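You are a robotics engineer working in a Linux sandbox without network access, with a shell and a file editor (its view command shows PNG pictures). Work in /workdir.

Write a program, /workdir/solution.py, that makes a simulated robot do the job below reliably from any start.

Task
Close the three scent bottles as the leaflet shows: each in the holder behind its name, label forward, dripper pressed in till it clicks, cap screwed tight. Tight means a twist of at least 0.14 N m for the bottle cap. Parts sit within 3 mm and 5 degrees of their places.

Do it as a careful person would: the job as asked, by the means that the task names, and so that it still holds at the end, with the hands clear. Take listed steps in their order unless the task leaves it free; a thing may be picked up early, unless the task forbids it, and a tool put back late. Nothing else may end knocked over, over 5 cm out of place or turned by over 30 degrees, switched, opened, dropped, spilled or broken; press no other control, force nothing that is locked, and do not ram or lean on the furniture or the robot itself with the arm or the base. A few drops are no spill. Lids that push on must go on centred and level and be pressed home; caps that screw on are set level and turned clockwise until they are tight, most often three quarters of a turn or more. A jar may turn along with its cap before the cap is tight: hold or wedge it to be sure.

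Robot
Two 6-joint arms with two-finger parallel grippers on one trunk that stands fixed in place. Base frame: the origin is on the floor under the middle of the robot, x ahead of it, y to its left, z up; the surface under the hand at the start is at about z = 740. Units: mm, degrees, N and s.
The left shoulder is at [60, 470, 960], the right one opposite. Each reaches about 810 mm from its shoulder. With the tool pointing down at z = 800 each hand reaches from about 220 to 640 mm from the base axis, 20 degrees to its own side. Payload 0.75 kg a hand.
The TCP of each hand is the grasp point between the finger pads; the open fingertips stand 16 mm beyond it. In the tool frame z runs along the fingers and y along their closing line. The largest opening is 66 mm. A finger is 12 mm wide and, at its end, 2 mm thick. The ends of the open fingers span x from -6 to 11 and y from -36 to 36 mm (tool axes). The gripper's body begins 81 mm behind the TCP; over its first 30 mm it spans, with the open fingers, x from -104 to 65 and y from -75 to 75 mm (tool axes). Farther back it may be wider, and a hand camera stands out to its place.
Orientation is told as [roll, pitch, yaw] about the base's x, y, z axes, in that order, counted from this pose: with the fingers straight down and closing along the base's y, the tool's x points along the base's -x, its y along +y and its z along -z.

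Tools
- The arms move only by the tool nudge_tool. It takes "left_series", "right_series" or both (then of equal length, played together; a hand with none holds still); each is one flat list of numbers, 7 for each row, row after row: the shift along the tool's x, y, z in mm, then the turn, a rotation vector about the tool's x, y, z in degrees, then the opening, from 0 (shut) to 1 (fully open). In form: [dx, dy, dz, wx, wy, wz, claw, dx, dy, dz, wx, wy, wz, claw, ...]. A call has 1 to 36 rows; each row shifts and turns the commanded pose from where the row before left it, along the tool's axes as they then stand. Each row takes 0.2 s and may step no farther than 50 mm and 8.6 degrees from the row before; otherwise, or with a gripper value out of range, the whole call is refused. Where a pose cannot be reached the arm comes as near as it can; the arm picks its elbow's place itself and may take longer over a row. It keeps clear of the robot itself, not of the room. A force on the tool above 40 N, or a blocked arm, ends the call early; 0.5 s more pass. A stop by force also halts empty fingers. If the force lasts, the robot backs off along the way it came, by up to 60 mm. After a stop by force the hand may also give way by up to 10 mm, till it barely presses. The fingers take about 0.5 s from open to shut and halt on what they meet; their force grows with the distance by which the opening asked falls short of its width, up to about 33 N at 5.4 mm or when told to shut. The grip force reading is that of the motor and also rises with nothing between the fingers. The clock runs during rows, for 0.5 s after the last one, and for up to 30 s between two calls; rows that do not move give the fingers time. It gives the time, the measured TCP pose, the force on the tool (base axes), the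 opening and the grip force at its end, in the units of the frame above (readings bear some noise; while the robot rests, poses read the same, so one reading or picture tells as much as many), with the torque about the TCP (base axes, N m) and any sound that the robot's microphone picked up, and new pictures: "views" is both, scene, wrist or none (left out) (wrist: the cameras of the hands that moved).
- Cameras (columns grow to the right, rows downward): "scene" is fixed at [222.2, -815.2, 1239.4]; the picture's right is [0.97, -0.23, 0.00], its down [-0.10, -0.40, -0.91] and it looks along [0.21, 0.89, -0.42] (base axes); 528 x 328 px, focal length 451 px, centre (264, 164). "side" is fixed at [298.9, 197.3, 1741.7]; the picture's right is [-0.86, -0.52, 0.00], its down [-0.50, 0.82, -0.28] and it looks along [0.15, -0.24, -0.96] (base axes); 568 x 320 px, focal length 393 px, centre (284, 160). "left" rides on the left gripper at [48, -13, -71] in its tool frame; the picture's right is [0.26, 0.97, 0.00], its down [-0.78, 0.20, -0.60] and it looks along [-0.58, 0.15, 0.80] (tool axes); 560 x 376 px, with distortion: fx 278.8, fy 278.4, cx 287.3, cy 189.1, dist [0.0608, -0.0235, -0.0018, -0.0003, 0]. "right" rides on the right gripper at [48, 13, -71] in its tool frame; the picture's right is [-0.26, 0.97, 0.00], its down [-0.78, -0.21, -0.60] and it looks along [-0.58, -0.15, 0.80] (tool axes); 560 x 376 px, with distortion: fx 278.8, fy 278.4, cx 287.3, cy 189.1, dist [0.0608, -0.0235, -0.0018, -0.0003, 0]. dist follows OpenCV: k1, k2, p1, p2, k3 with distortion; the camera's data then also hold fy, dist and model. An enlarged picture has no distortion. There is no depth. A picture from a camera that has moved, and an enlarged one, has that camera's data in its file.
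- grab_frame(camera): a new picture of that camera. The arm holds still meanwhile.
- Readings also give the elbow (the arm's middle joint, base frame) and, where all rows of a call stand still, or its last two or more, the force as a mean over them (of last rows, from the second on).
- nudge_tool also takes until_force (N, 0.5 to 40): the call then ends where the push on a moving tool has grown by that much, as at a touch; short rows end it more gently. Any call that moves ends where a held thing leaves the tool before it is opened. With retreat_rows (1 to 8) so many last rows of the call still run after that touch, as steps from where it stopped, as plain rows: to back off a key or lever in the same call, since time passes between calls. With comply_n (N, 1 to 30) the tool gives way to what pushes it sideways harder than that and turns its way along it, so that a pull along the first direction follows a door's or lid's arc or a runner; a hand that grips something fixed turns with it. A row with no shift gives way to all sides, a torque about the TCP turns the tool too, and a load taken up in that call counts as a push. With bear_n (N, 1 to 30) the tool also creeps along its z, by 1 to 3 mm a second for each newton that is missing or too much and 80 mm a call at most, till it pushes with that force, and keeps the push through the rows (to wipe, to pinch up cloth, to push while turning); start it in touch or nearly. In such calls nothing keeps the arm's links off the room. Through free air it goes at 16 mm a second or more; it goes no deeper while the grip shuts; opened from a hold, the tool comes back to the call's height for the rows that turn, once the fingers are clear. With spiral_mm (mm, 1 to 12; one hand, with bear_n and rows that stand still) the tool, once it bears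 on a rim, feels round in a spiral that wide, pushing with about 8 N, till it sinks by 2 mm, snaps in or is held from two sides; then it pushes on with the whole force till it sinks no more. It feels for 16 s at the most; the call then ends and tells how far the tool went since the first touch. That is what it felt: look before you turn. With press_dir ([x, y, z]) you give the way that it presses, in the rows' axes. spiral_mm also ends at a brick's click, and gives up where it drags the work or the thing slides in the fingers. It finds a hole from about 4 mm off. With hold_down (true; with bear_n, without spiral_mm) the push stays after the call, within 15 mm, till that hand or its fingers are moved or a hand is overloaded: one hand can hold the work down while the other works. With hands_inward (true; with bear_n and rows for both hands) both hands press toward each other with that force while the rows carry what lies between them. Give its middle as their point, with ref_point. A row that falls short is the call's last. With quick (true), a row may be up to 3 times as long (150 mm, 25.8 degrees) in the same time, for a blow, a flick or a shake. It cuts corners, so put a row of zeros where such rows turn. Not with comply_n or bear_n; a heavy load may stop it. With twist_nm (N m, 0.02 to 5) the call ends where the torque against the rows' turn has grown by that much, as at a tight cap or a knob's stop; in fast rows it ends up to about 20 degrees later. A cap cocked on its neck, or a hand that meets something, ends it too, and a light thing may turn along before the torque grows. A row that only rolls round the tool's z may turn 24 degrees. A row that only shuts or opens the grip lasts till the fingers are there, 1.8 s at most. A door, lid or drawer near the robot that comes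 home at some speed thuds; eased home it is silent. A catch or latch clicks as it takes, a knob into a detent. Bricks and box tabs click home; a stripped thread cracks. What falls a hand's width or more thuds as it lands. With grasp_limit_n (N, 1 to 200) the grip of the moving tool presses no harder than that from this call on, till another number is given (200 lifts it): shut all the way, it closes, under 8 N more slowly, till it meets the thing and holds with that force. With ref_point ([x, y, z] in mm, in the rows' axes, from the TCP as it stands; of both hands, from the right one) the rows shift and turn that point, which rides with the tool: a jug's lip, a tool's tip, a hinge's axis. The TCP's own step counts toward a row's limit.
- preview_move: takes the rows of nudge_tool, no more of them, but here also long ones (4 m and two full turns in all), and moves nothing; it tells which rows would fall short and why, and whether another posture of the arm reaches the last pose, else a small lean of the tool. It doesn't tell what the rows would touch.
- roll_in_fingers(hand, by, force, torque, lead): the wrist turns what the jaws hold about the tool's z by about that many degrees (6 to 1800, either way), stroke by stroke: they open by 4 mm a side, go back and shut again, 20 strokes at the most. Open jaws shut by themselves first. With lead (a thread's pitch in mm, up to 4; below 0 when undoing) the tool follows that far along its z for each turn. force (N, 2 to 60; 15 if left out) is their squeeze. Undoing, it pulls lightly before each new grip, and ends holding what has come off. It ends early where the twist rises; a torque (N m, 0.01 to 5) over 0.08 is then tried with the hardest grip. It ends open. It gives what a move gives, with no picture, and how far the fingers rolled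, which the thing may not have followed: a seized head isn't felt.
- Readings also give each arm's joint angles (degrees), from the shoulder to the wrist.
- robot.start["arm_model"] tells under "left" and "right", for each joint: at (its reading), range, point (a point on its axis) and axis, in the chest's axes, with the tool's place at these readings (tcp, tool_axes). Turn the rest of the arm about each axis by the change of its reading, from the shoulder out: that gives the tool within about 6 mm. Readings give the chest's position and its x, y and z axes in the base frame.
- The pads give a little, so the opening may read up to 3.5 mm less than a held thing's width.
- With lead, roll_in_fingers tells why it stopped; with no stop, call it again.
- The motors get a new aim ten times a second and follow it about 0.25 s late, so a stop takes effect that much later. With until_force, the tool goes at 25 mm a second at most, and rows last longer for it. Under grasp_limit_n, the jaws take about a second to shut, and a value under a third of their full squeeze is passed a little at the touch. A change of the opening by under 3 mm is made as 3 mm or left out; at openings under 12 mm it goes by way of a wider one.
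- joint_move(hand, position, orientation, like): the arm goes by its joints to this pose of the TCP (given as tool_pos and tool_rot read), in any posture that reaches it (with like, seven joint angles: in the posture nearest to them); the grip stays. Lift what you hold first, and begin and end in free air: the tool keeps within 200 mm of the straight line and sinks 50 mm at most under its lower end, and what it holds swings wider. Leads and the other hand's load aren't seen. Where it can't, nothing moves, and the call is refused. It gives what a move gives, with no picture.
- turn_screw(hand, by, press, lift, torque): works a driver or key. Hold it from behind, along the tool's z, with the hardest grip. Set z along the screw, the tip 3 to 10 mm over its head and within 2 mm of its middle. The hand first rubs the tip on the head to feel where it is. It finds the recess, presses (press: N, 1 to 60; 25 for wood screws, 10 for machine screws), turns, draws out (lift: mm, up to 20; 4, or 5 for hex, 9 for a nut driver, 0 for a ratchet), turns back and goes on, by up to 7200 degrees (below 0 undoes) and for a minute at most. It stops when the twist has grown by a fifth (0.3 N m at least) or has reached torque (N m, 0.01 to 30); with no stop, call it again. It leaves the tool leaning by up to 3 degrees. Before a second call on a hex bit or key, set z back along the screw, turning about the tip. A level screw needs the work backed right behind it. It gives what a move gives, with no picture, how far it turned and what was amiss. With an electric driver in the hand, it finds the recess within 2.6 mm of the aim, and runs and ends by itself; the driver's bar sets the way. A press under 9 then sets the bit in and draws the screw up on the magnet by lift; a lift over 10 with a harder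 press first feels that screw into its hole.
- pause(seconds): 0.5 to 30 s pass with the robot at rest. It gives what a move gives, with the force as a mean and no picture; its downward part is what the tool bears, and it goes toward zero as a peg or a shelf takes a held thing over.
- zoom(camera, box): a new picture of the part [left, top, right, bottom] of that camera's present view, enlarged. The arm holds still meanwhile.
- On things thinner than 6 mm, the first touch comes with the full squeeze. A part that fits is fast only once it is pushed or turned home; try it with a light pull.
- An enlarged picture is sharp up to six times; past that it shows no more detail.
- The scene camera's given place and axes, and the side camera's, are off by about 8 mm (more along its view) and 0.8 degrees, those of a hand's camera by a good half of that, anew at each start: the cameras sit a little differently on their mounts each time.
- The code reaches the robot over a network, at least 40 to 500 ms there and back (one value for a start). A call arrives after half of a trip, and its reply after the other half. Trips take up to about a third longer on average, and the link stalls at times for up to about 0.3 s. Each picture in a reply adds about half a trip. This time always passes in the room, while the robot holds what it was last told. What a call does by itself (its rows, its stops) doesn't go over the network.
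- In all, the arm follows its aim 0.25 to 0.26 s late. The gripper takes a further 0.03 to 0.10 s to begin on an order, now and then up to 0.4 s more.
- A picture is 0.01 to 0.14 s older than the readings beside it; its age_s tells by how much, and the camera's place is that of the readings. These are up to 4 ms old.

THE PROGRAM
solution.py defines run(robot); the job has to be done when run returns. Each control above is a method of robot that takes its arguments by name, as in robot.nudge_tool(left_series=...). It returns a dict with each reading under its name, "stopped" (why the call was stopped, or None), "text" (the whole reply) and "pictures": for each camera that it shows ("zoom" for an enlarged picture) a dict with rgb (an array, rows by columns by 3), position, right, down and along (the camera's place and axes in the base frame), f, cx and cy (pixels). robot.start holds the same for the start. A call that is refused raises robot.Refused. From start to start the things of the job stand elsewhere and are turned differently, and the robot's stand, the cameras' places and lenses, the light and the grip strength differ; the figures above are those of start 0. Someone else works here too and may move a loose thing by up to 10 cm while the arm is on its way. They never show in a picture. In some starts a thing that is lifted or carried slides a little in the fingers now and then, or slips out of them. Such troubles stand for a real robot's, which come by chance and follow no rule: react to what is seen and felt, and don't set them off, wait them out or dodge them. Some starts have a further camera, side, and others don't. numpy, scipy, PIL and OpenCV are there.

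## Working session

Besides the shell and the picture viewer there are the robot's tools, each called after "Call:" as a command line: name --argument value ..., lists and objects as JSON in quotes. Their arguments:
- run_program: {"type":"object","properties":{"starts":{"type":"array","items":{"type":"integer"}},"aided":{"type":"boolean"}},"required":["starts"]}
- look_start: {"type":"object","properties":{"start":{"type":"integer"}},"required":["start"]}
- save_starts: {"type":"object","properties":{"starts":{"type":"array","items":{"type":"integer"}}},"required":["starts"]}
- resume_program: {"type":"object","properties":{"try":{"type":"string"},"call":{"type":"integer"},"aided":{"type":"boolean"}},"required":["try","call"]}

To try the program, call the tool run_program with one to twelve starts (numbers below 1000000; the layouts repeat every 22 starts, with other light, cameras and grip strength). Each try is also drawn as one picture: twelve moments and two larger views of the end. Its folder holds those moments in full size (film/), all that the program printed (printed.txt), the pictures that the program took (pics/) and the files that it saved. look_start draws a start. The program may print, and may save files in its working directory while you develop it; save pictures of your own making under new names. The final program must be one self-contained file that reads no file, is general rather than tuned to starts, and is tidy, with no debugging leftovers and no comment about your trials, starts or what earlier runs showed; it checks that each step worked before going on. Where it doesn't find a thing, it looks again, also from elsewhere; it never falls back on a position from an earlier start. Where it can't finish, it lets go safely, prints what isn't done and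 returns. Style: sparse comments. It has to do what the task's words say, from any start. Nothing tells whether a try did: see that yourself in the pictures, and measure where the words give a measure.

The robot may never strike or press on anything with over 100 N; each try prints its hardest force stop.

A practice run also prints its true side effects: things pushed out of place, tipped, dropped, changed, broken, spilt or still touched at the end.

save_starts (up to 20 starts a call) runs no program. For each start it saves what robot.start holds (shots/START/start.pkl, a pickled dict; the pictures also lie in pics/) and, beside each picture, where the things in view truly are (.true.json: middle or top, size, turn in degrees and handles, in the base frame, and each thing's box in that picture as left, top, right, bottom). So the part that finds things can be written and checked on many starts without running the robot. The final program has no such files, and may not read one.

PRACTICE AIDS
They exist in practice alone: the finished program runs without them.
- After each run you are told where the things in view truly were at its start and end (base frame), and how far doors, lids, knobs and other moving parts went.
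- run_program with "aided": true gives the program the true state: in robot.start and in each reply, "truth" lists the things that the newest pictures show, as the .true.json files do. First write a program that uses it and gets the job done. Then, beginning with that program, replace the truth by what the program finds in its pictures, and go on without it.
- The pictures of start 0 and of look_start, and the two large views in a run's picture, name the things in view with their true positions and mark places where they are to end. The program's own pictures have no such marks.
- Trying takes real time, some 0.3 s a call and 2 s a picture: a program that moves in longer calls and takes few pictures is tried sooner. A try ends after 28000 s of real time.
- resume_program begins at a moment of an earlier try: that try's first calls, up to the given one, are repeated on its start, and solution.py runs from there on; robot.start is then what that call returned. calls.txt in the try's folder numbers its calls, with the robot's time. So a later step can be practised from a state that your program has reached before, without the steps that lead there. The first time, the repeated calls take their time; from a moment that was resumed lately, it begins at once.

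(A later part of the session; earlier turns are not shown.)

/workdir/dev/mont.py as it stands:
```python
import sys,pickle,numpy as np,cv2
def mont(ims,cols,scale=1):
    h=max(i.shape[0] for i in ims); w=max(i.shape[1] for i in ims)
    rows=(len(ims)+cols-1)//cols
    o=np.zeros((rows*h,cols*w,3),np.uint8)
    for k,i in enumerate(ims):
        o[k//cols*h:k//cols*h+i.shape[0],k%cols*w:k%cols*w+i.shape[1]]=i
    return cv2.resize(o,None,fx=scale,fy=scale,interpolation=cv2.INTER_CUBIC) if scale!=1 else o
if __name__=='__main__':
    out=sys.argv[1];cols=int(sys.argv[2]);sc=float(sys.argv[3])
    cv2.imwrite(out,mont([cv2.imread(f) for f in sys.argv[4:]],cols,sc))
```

View /tmp/m.png

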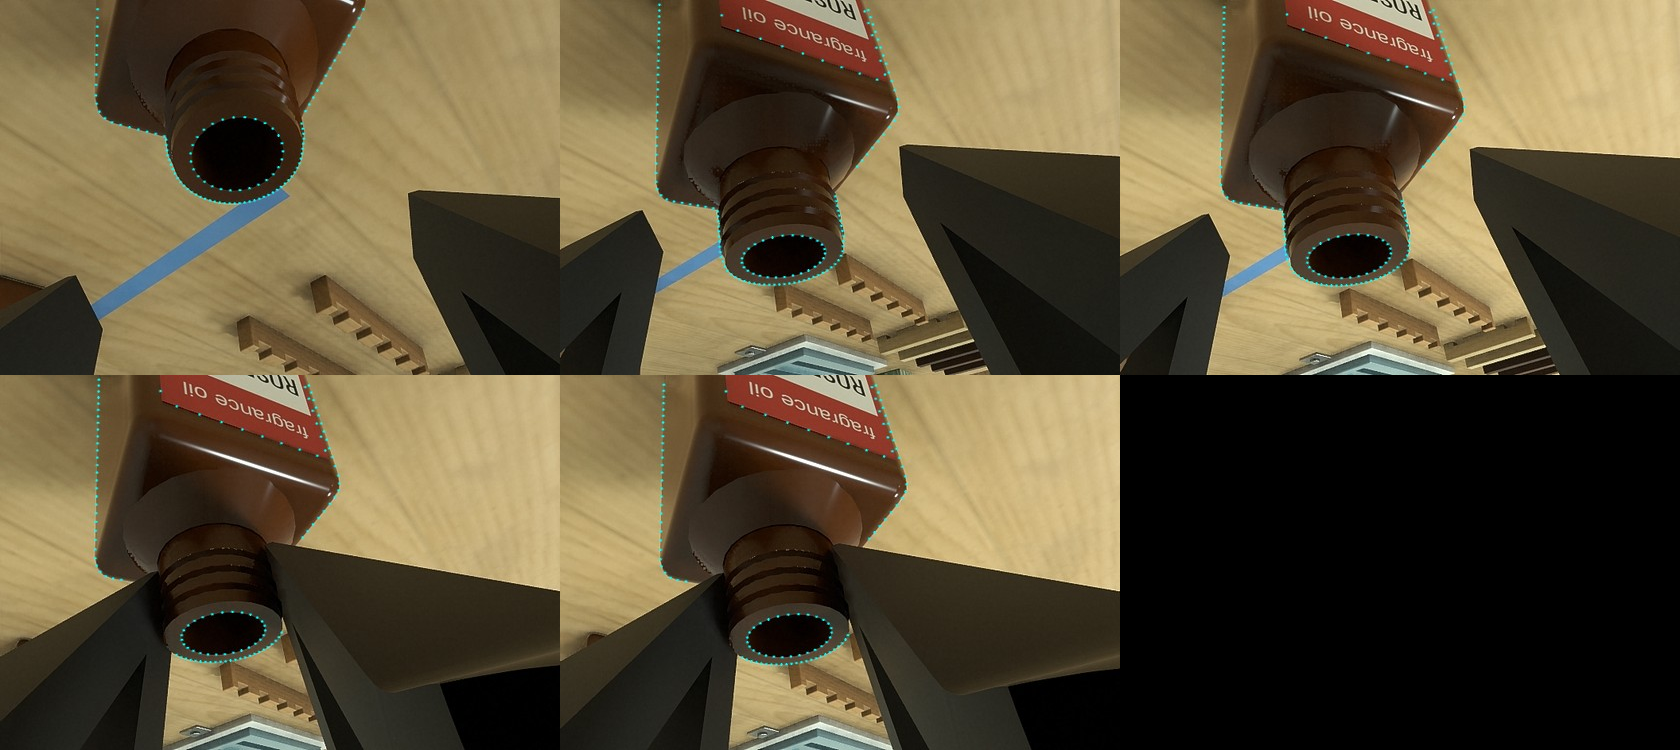

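Call:
resume_program --try "009_start0" --call 52 --aided true

```text
start 0: the program ran to its end; ended at 271 s after 170 calls; force stops 0; side effects: none; picture: runs/011_start0/film.png
truly, at the start (base frame, mm): spearmint scent bottle middle [539.0, 193.0, 788.0], turned -77.0 degrees; eucalyptus scent bottle middle [631.0, 71.0, 788.0], turned -12.0 degrees; rosemary scent bottle middle [351.0, 125.0, 788.0], turned -63.0 degrees; dripper middle [405.0, -26.0, 752.0], turned -77.0 degrees; bottle cap middle [388.0, -213.0, 755.0], turned 76.0 degrees; dripper middle [344.0, -68.0, 752.0], turned 115.0 degrees; bottle cap middle [554.0, -212.0, 755.0], turned 72.0 degrees; dripper middle [489.0, -237.0, 752.0], turned 102.0 degrees; bottle cap middle [507.0, -283.0, 755.0], turned 104.0 degrees; foot cup middle [448.0, -410.0, 752.0], turned -86.0 degrees; square tube middle [618.0, -330.0, 790.0], turned -87.0 degrees
truly, at the end (base frame, mm): spearmint scent bottle middle [538.0, 42.0, 796.0], turned -89.0 degrees; eucalyptus scent bottle middle [631.0, 71.0, 788.0], turned -12.0 degrees; rosemary scent bottle middle [538.0, -101.0, 796.0], turned -90.0 degrees; dripper middle [405.0, -26.0, 752.0], turned -77.0 degrees; bottle cap middle [388.0, -213.0, 755.0], turned 76.0 degrees; dripper middle [344.0, -68.0, 752.0], turned 115.0 degrees; bottle cap middle [554.0, -212.0, 755.0], turned 72.0 degrees; dripper middle [489.0, -237.0, 752.0], turned 102.0 degrees; bottle cap middle [507.0, -283.0, 755.0], turned 104.0 degrees; scent bottle leaflet middle [819.0, 77.0, 873.0], turned -85.0 degrees; square tube middle [618.0, -330.0, 790.0], turned -87.0 degrees; notched rail middle [475.0, 355.0, 750.0], turned -90.0 degrees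; notched rail middle [423.0, 355.0, 750.0], turned -90.0 degrees; foot cup middle [448.0, -410.0, 752.0], turned -86.0 degrees; pattern screen middle [543.0, -395.0, 750.0], turned -96.0 degrees
72  0.02] 0.9 205 [] grip 20.5 23.1
[162s #121] see [ 537.91 -104.96  748.87] yaw 0.25 lean [-0.38  0.3 ] 0.94 139
[162s #121] [([539.0, 193.0, 788.0], -77.0, 0), ([631.0, 71.0, 788.0], -12.0, 0), ([538.0, -101.0, 796.0], -90.0, 0), ([819.0, 77.0, 873.0], -85.0, 0)]
[165s #123] CHECKPOINT
[176s #129] see [538.53 189.91 740.76] yaw 12.92 lean [0. 0.] 0.98 130
[180s #132] see [538.52 189.89 740.57] yaw 12.91 lean [0. 0.] 0.9 165
[189s #143] settled 11 [-0.2  -0.59  1.35] [-0.24 -0.25 -0.08]
[191s #145] see [538.62 190.21 740.56] yaw 13.03 lean [0. 0.] 0.89 168
[194s #148] hand [539.69 190.55 740.85] yaw 12.85 lean [-0.23  0.48] moved [0.25 0.45 1.28] 0.92 143 [] grip 20.5 22.5
[197s #151] hand [536.36 190.83 746.36] yaw 12.86 lean [0.55 0.34] moved [ 0.24 -0.09 -0.01] 0.95 144 [] grip 20.5 22.0
[211s #160] hand [536.14  39.6  774.21] yaw 0.32 lean [ 0.54 -0.21] moved [-0.18  0.2  -0.13] 0.95 261 [] grip 20.5 22.9
[224s #174] unsettled [-1.36  1.09 -1.51] [-0.18 -0.25 -0.21]
[227s #178] hand [540.25  36.87 770.11] yaw 0.84 lean [-1.39  1.15] moved [ 2.7  -2.22  0.22] 0.95 260 [] grip 20.5 22.8
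[239s #192] unsettled [-0.88  0.25 -0.12] [0.06 0.17 0.1 ]
[241s #193] down -4 [ 3.11 -1.91  5.62] [-0.48 -0.72 -0.2 ] [ 2.7 -1.5  2.6] [0.32 0.22 0.05]
[244s #197] hand [537.25  38.83 759.62] yaw 1.18 lean [-0.96  0.56] moved [ 2.76 -1.68 -0.27] 0.93 253 [] grip 20.5 22.2
[246s #198] down -12 [0.57 0.18 1.31] [ 0.16  0.03 -0.11] [-15.9  14.4  -1.1] [-0.08 -0.13 -0.02]
[248s #202] hand [537.08  38.6  756.56] yaw 0.15 lean [ 0.03 -0.01] moved [-0.15  0.2  -0.02] 0.92 248 [] grip 20.5 22.1
[251s #203] down -22 [ 0.36 -0.1  -0.94] [ 0.2  -0.2  -0.03] [-1.4  0.5  7. ] [0.34 0.19 0.  ]
[253s #207] hand [537.38  38.54 748.95] yaw 0.43 lean [0.16 0.13] moved [-0.11  0.17  0.11] 0.89 232 [] grip 20.5 22.4
[256s #208] down -28 [-2.43  1.23 -6.79] [0.27 0.48 0.15] [-7.8  8.6 11.2] [0.13 0.08 0.06]
[258s #212] hand [537.79  38.59 749.24] yaw 0.11 lean [ 0.89 -0.47] moved [-2.23  1.24  0.44] 0.88 230 [] grip 20.1 22.3
[262s #213] down -32 [ -3.25   1.82 -11.55] [0.05 0.85 0.7 ] [ 12.2 -11.7   6.9] [ 0.24  0.5  -0.1 ]
[264s #217] hand [537.81  38.77 749.68] yaw 0.11 lean [ 0.99 -1.18] moved [-3.16  2.07  0.14] 0.91 226 [] grip 20.1 22.3
[267s #220] see [537.64  38.87 748.72] yaw 1.25 lean [-0.32 -0.19] 0.88 164
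[267s #220] [([538.0, 42.0, 796.0], -89.0, 0), ([631.0, 71.0, 788.0], -12.0, 0), ([538.0, -101.0, 796.0], -90.0, 0), ([819.0, 77.0, 873.0], -85.0, 0)]
[270s #222] CHECKPOINT
```

```bash
cd /workdir; cut -c1-200 runs/011_start0/printed.txt | head -28; ls runs/011_start0; python3 dev/mont.py /tmp/m.png 2 0.85 $(ls runs/011_start0/v*.jpg | sed -n '6p;7p;9p;12p;19p;20p;21p;25p')
```

```text
[93s #58] see [348.99 121.55 737.94] yaw 27.79 lean [0. 0.] 0.94 111
[97s #61] see [349.7  121.65 737.74] yaw 26.43 lean [0. 0.] 0.87 150
[101s #65] settled 4 [-0.1  -0.02 -0.15] [0.47 0.12 0.12]
[102s #67] see [349.43 121.75 737.58] yaw 26.64 lean [0. 0.] 0.88 147
[105s #70] hand [351.42 121.11 737.81] yaw 26.60 lean [ 0.09 -0.06] moved [ 0.24 -0.84  0.83] 0.97 119 [] grip 20.5 22.7
[108s #73] hand [351.88 118.9  743.86] yaw 26.68 lean [0.13 0.7 ] moved [-0.06 -0.07  0.  ] 0.97 119 [] grip 20.5 22.8
[125s #82] hand [ 536.08 -105.75  773.39] yaw 0.22 lean [-0.02 -0.39] moved [ 0.01 -0.22 -0.37] 0.96 228 [] grip 20.5 22.6
[131s #89] settled 7 [-0.35 -0.08  0.55] [-0.01 -0.18  0.11]
[134s #93] hand [ 537.57 -105.43  772.21] yaw -0.23 lean [0.24 0.03] moved [-0.02 -0.12 -0.05] 0.96 232 [] grip 20.5 23.1
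[134s #93] settled 0 [-0.05  0.03 -0.21] [ 0.03 -0.24  0.21]
[136s #94] down -4 [ 0.52 -0.27  0.34] [ 0.01 -0.26 -0.14] [ 1.1 -0.2  3.1] [-0.18  0.2   0.02]
[138s #98] hand [ 537.02 -105.1   765.37] yaw 0.22 lean [ 0.13 -0.07] moved [-0.09  0.15  0.11] 0.92 232 [] grip 20.5 23.3
[141s #99] down -12 [ 0.2  -0.27  0.72] [-0.08 -0.25  0.2 ] [ 0.8 -0.8  2.8] [-0.08  0.23 -0.02]
[144s #103] hand [ 537.23 -105.86  756.65] yaw -0.27 lean [0.51 0.53] moved [-0.1  -0.61 -0.24] 0.92 221 [] grip 20.5 22.8
[146s #104] down -22 [-2.06 -1.66 -0.6 ] [-0.24  0.28 -0.17] [2.9 1.7 8.6] [-0.23  0.38  0.02]
[149s #108] hand [ 537.89 -105.08  749.11] yaw 0.25 lean [0.63 0.36] moved [-1.78 -1.21  0.5 ] 0.86 210 [] grip 20.5 23.0
[151s #109] down -28 [-3.78 -2.79 -7.22] [-0.83  0.4   0.09] [ 3.3  1.6 11.8] [-0.2   0.37  0.06]
[154s #113] hand [ 537.64 -105.34  749.57] yaw 0.20 lean [1.8  0.91] moved [-3.82 -2.81  0.43] 0.89 209 [] grip 20.5 22.8
[157s #114] down -32 [ -2.97  -2.14 -11.18] [-0.8   0.69 -0.09] [7.7 4.  4.6] [-0.25  0.37  0.  ]
[159s #118] hand [ 537.84 -105.08  749.19] yaw 0.15 lean [0.96 0.31] moved [-2.55 -1.72  0.02] 0.9 205 [] grip 20.5 23.1
[162s #121] see [ 537.91 -104.96  748.87] yaw 0.25 lean [-0.38  0.3 ] 0.94 139
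[162s #121] [([539.0, 193.0, 788.0], -77.0, 0), ([631.0, 71.0, 788.0], -12.0, 0), ([538.0, -101.0, 796.0], -90.0, 0), ([819.0, 77.0, 873.0], -85.0, 0)]
[165s #123] CHECKPOINT
[176s #129] see [538.53 189.91 740.76] yaw 12.92 lean [0. 0.] 0.98 130
[180s #132] see [538.52 189.89 740.57] yaw 12.91 lean [0. 0.] 0.9 165
[189s #143] settled 11 [-0.2  -0.59  1.35] [-0.24 -0.25 -0.08]
[191s #145] see [538.62 190.21 740.56] yaw 13.03 lean [0. 0.] 0.89 168
[194s #148] hand [539.69 190.55 740.85] yaw 12.85 lean [-0.23  0.48] moved [0.25 0.45 1.28] 0.92 143 [] grip 20.5 22.5
calls.txt
film
film.png
log.pkl
pics
printed.txt
solution.py
state123.pkl
state222.pkl
v0058.jpg
v0061.jpg
v0067.jpg
v0070.jpg
v0073.jpg
v0082.jpg
v0093.jpg
v0098.jpg
v0103.jpg
v0108.jpg
v0113.jpg
v0118.jpg
v0121.jpg
v0129.jpg
v0132.jpg
v0145.jpg
v0148.jpg
v0151.jpg
v0160.jpg
v0178.jpg
v0197.jpg
v0202.jpg
v0207.jpg
v0212.jpg
v0217.jpg
v0220.jpg
```

View /tmp/m.png

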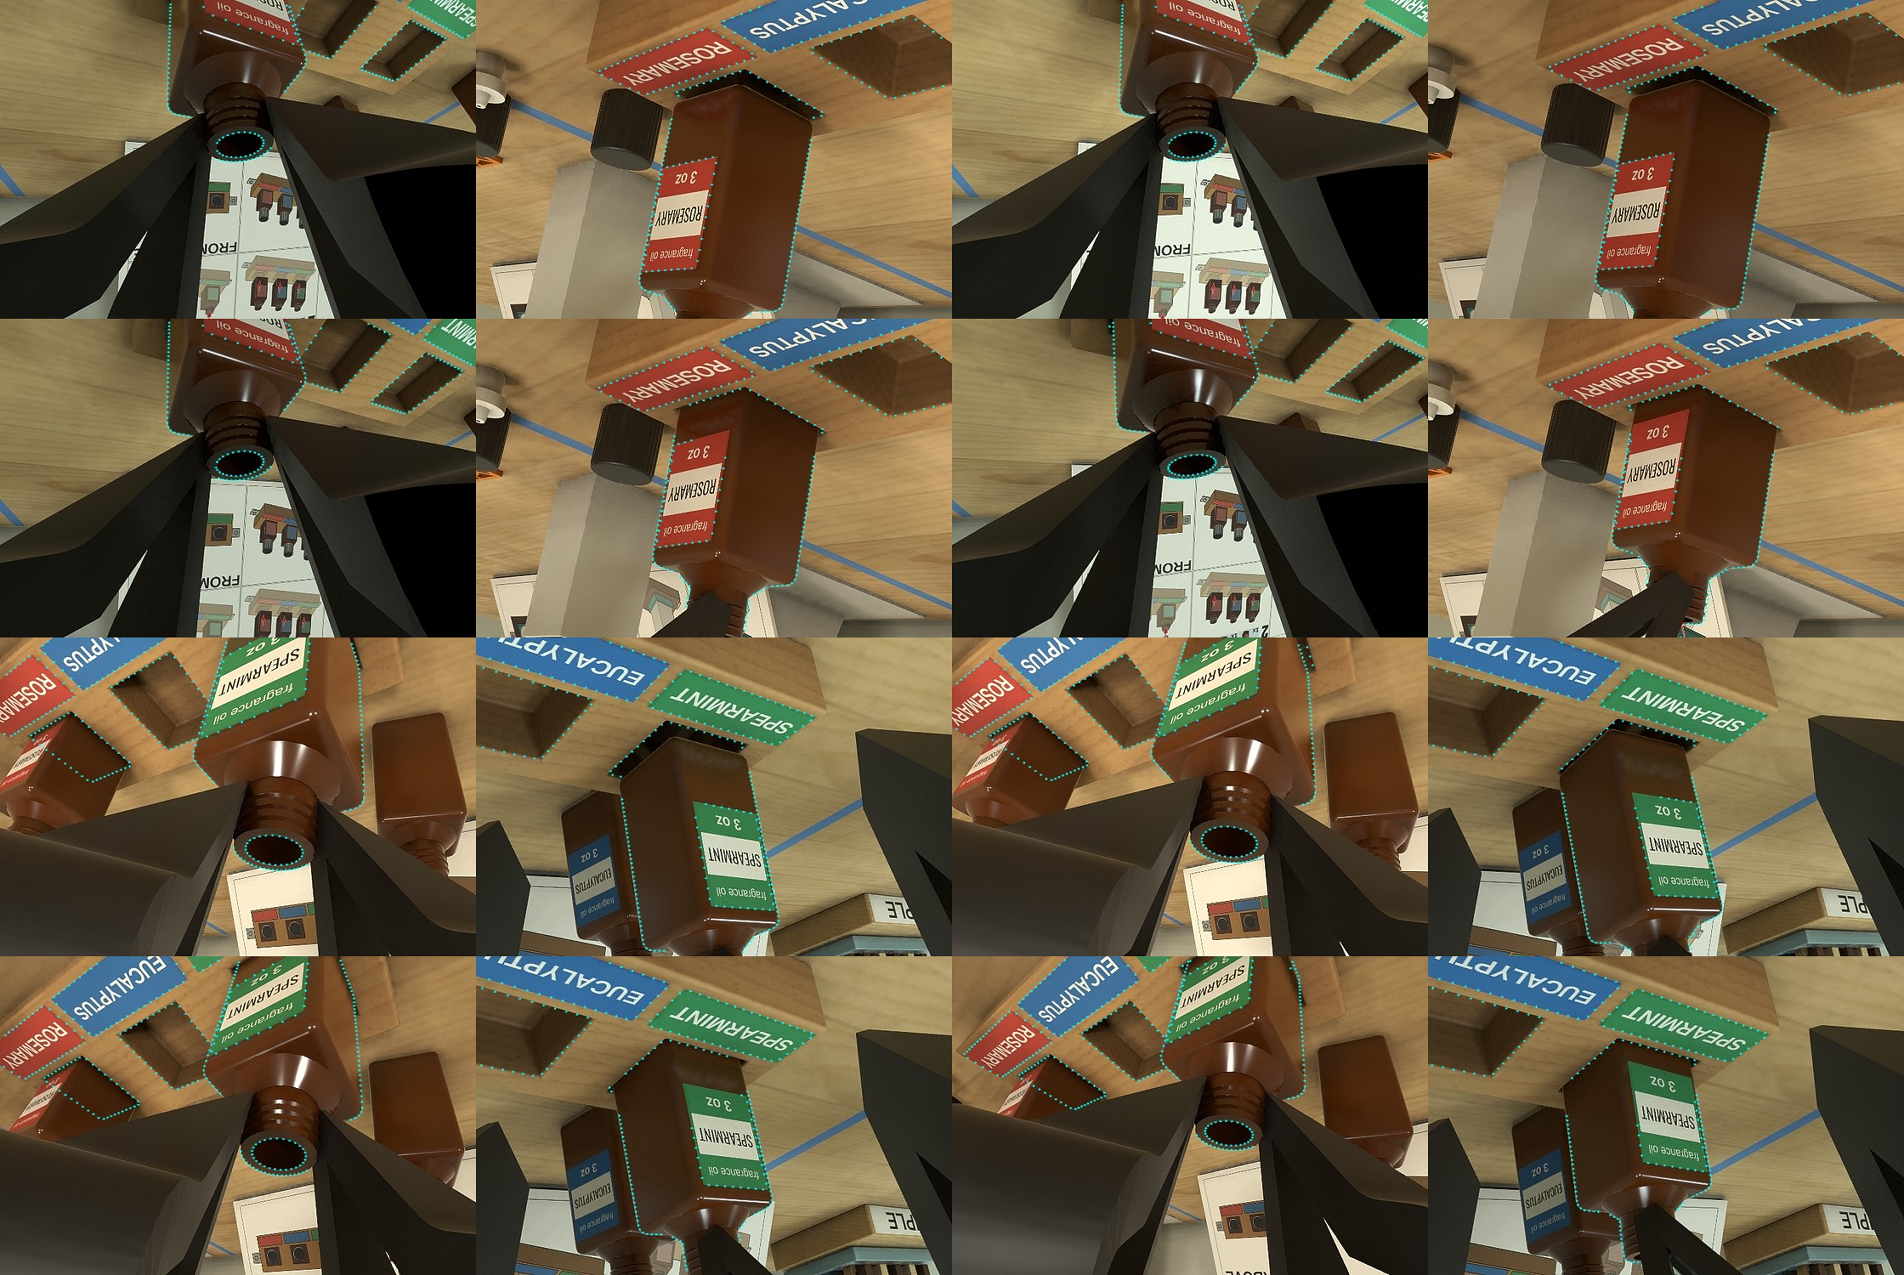

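```bash
cd /workdir && ls && wc -l src/*.py dev/*.py && cat src/a_base.py src/b_shapes.py
```

```text
dev
pics
runs
shots
solution.py
src
start0
    89 src/a_base.py
    98 src/b_shapes.py
   196 src/c_view.py
   283 src/d_arm.py
   117 src/e_calib.py
    68 src/f_cell.py
    21 dev/an6.py
    29 dev/base0.py
     6 dev/build.py
   851 dev/core.py
    67 dev/dbg.py
    19 dev/fing0.py
    36 dev/fing1.py
    10 dev/fing2.py
    33 dev/fit0.py
    33 dev/fit1.py
    30 dev/hold0.py
    26 dev/kin0.py
    13 dev/lib.py
    11 dev/mont.py
    76 dev/pnp0.py
    41 dev/shapefit.py
    19 dev/t1.py
    40 dev/t2.py
    20 dev/t3.py
    23 dev/t4.py
    29 dev/vis0.py
    28 dev/x1.py
  2312 total
"""Seat three scent bottles in their holder, press in the drippers and screw on the caps."""
import itertools

import cv2
import numpy as np
from scipy import ndimage
from scipy.optimize import least_squares
from scipy.spatial.transform import Rotation

TABLE = 740.0
UP = np.array([0.0, 0.0, 1.0])
TOOL_DOWN = np.diag([-1.0, 1.0, -1.0])
SCENTS = ("spearmint", "eucalyptus", "rosemary")


class Trouble(Exception):
    """A step did not work out."""


# ---------------------------------------------------------------- geometry

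def vec(*values):
    return np.array(values, float)


def norm(v):
    return np.linalg.norm(v, axis=-1)


def unit(v):
    return v / np.maximum(norm(v), 1e-9)[..., None]


def wrap(angle, period=360.0):
    return (angle + period / 2) % period - period / 2


def turn(degrees):
    return Rotation.from_rotvec(degrees, degrees=True).as_matrix()


def turn_of(matrix):
    return Rotation.from_matrix(matrix).as_rotvec(degrees=True)


def heading_of(v):
    return np.degrees(np.arctan2(v[..., 1], v[..., 0]))


def tool_axes(heading, tilt):
    """Fingers leaning by tilt from straight down towards heading, their closing line level."""
    heading, tilt = np.broadcast_arrays(heading, tilt)
    angles = np.stack([-tilt, heading], -1).reshape(-1, 2)
    return (Rotation.from_euler("yz", angles, degrees=True).as_matrix() @ TOOL_DOWN).reshape(heading.shape + (3, 3))


class Pose:
    def __init__(self, R=np.eye(3), p=(0, 0, 0)):
        self.R, self.p = np.array(R, float), np.array(p, float)

    def __matmul__(self, other):
        return Pose(self.R @ other.R, self.R @ other.p + self.p)

    def __call__(self, points):
        return points @ self.R.T + self.p

    def inv(self):
        return Pose(self.R.T, -self.p @ self.R)

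    def shifted(self, shift):
        return Pose(self.R, self.p + shift)

    def turned(self, degrees, pivot):
        Q = turn(degrees)
        return Pose(Q @ self.R, Q @ (self.p - pivot) + pivot)

    @property
    def yaw(self):
        return float(heading_of(self.R[:, 0]))

    @property
    def lean(self):
        return float(np.degrees(np.arccos(np.clip(self.R[2, 2], -1, 1))))


def standing(x, y, z=TABLE, yaw=0.0):
    return Pose(turn(UP * yaw), (x, y, z))


# ---------------------------------------------------------------- shapes

DARK, AMBER, PALE = vec(-0.7, -0.7, 0), vec(-0.2, -0.9, -0.4), vec(-0.3, 0.1, 1.0)
TAG_COLOURS = (vec(-1, 1, 0), vec(-1, 0, 1), vec(1, -1.2, 0))


def ring(radius, z, n=40):
    a = np.arange(n) * 2 * np.pi / n
    return np.c_[radius * np.cos(a), radius * np.sin(a), np.full(n, z)]


def lathe(*profile):
    return np.vstack([ring(radius, z) for radius, z in profile])


def box(x, y, z):
    return np.array(list(itertools.product(x, y, z)), float)


def rounded_box(half, height, r):
    ball = unit(np.array([v for v in itertools.product((0, 0.5, 1), repeat=3) if max(v) == 1]))
    corner = ball * r + vec(half - r, half - r, height / 2 - r)
    return np.vstack([corner * s for s in box((-1, 1), (-1, 1), (-1, 1))]) + UP * height / 2


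def rectangle_mark(centre, u, v, colour, step=4.0):
    """Edge samples of a flat patch with half sides u and v, seen from the side of u x v."""
    points, outward = [], []
    for a, b in ((u, v), (-u, v), (v, u), (-v, u)):
        along = np.linspace(2.5 - norm(b), norm(b) - 2.5, int(2 * norm(b) / step))
        points += [centre + a + s * unit(b) for s in along]
        outward += [unit(a)] * len(along)
    return np.array(points), np.array(outward), unit(np.cross(u, v)), colour


def circle_mark(radius, z, colour):
    return ring(radius, z, 28), ring(1, 0, 28), UP, colour


class Shape:
    """Convex parts that make the outline, and flat marks on the surface."""

    def __init__(self, parts, colour=None, marks=()):
        self.parts, self.colour, self.marks = parts, colour, list(marks)
        self.points = np.vstack(parts)
        self.middle = (self.points.min(0) + self.points.max(0)) / 2
        self.height = self.points[:, 2].max()


HOLDER_HEIGHT, POCKET_PITCH, POCKET_HALF, TAG_AHEAD = 30.0, 72.0, 20.8, 37.0
BOTTLE_HEIGHT = 96.0


def holder_shape(order):
    marks = []
    for slot, scent in enumerate(order):
        y = (1 - slot) * POCKET_PITCH
        marks.append(rectangle_mark(vec(-TAG_AHEAD, y, HOLDER_HEIGHT + 0.3), vec(11.05, 0, 0), vec(0, 33, 0),
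                                    TAG_COLOURS[scent]))
        marks.append(rectangle_mark(vec(0, y, HOLDER_HEIGHT), vec(POCKET_HALF, 0, 0), vec(0, POCKET_HALF, 0), DARK))
    return Shape([box((-52, 34), (-108, 108), (0, HOLDER_HEIGHT))], marks=marks)


def bottle_shape(scent=None):
    """The label is on the -x face."""
    marks = [circle_mark(7.5, BOTTLE_HEIGHT, DARK)]
    if scent is not None:
        marks.append(rectangle_mark(vec(-20.1, 0, 47.7), vec(0, 0, 20), vec(0, 16, 0), LABEL_COLOURS[scent]))
    parts = [rounded_box(20, 74, 4), lathe((18, 74), (10.7, 80)),
             lathe((10.7, 80), (11.2, 84), (11.2, 94), (10.7, BOTTLE_HEIGHT))]
    return Shape(parts, AMBER, marks)


LABEL_COLOURS = (vec(-0.5, 1, 0), vec(-0.5, 0, 1), vec(1, 0, 0))
CAP = Shape([lathe((15.2, 0), (15.2, 28.7), (14.1, 29.8))], DARK)
DRIPPER = Shape([lathe((6.2, 0), (7.2, 1.5), (7.2, 12)), lathe((10.4, 12), (10.4, 18)), lathe((4.1, 18), (2.8, 24))], PALE)
FINGER_EDGES = np.array([[[8.5, 1.7, 16], [14.9, 14.3, -14]], [[8.5, 0, 16], [-1.5, 0, 16]],
                         [[-1.5, 0, 16], [-11.2, 2.5, -14]]])
FINGER = np.array([[8.5, 0, 16], [-1.5, 0, 16], [8.5, 1.7, 16], [-1.5, 1.7, 16], [14.9, 14.3, -14], [-11.2, 14.3, -14],
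                   [22.5, 3.5, -50], [-23, 5.5, -50], [22.5, 26, -50], [-23, 26, -50]])


def finger_parts(opening):
    return [(FINGER + vec(0, opening / 2, 0)) * vec(1, side, 1) for side in (-1, 1)]


class Body:
    """A shape at a pose; slack is the doubt in its turn (degrees) and place (mm), about its pivot and along axes."""

    def __init__(self, shape, pose, slack=(0,) * 6, pivot=None, axes=np.eye(3)):
        self.shape, self.pose, self.slack, self.axes = shape, pose, np.array(slack, float), axes
        self.pivot = shape.middle if pivot is None else pivot
        self.match, self.seen = 0.0, 0

    def solids(self):
        return [self.pose(part) for part in self.shape.parts]
```

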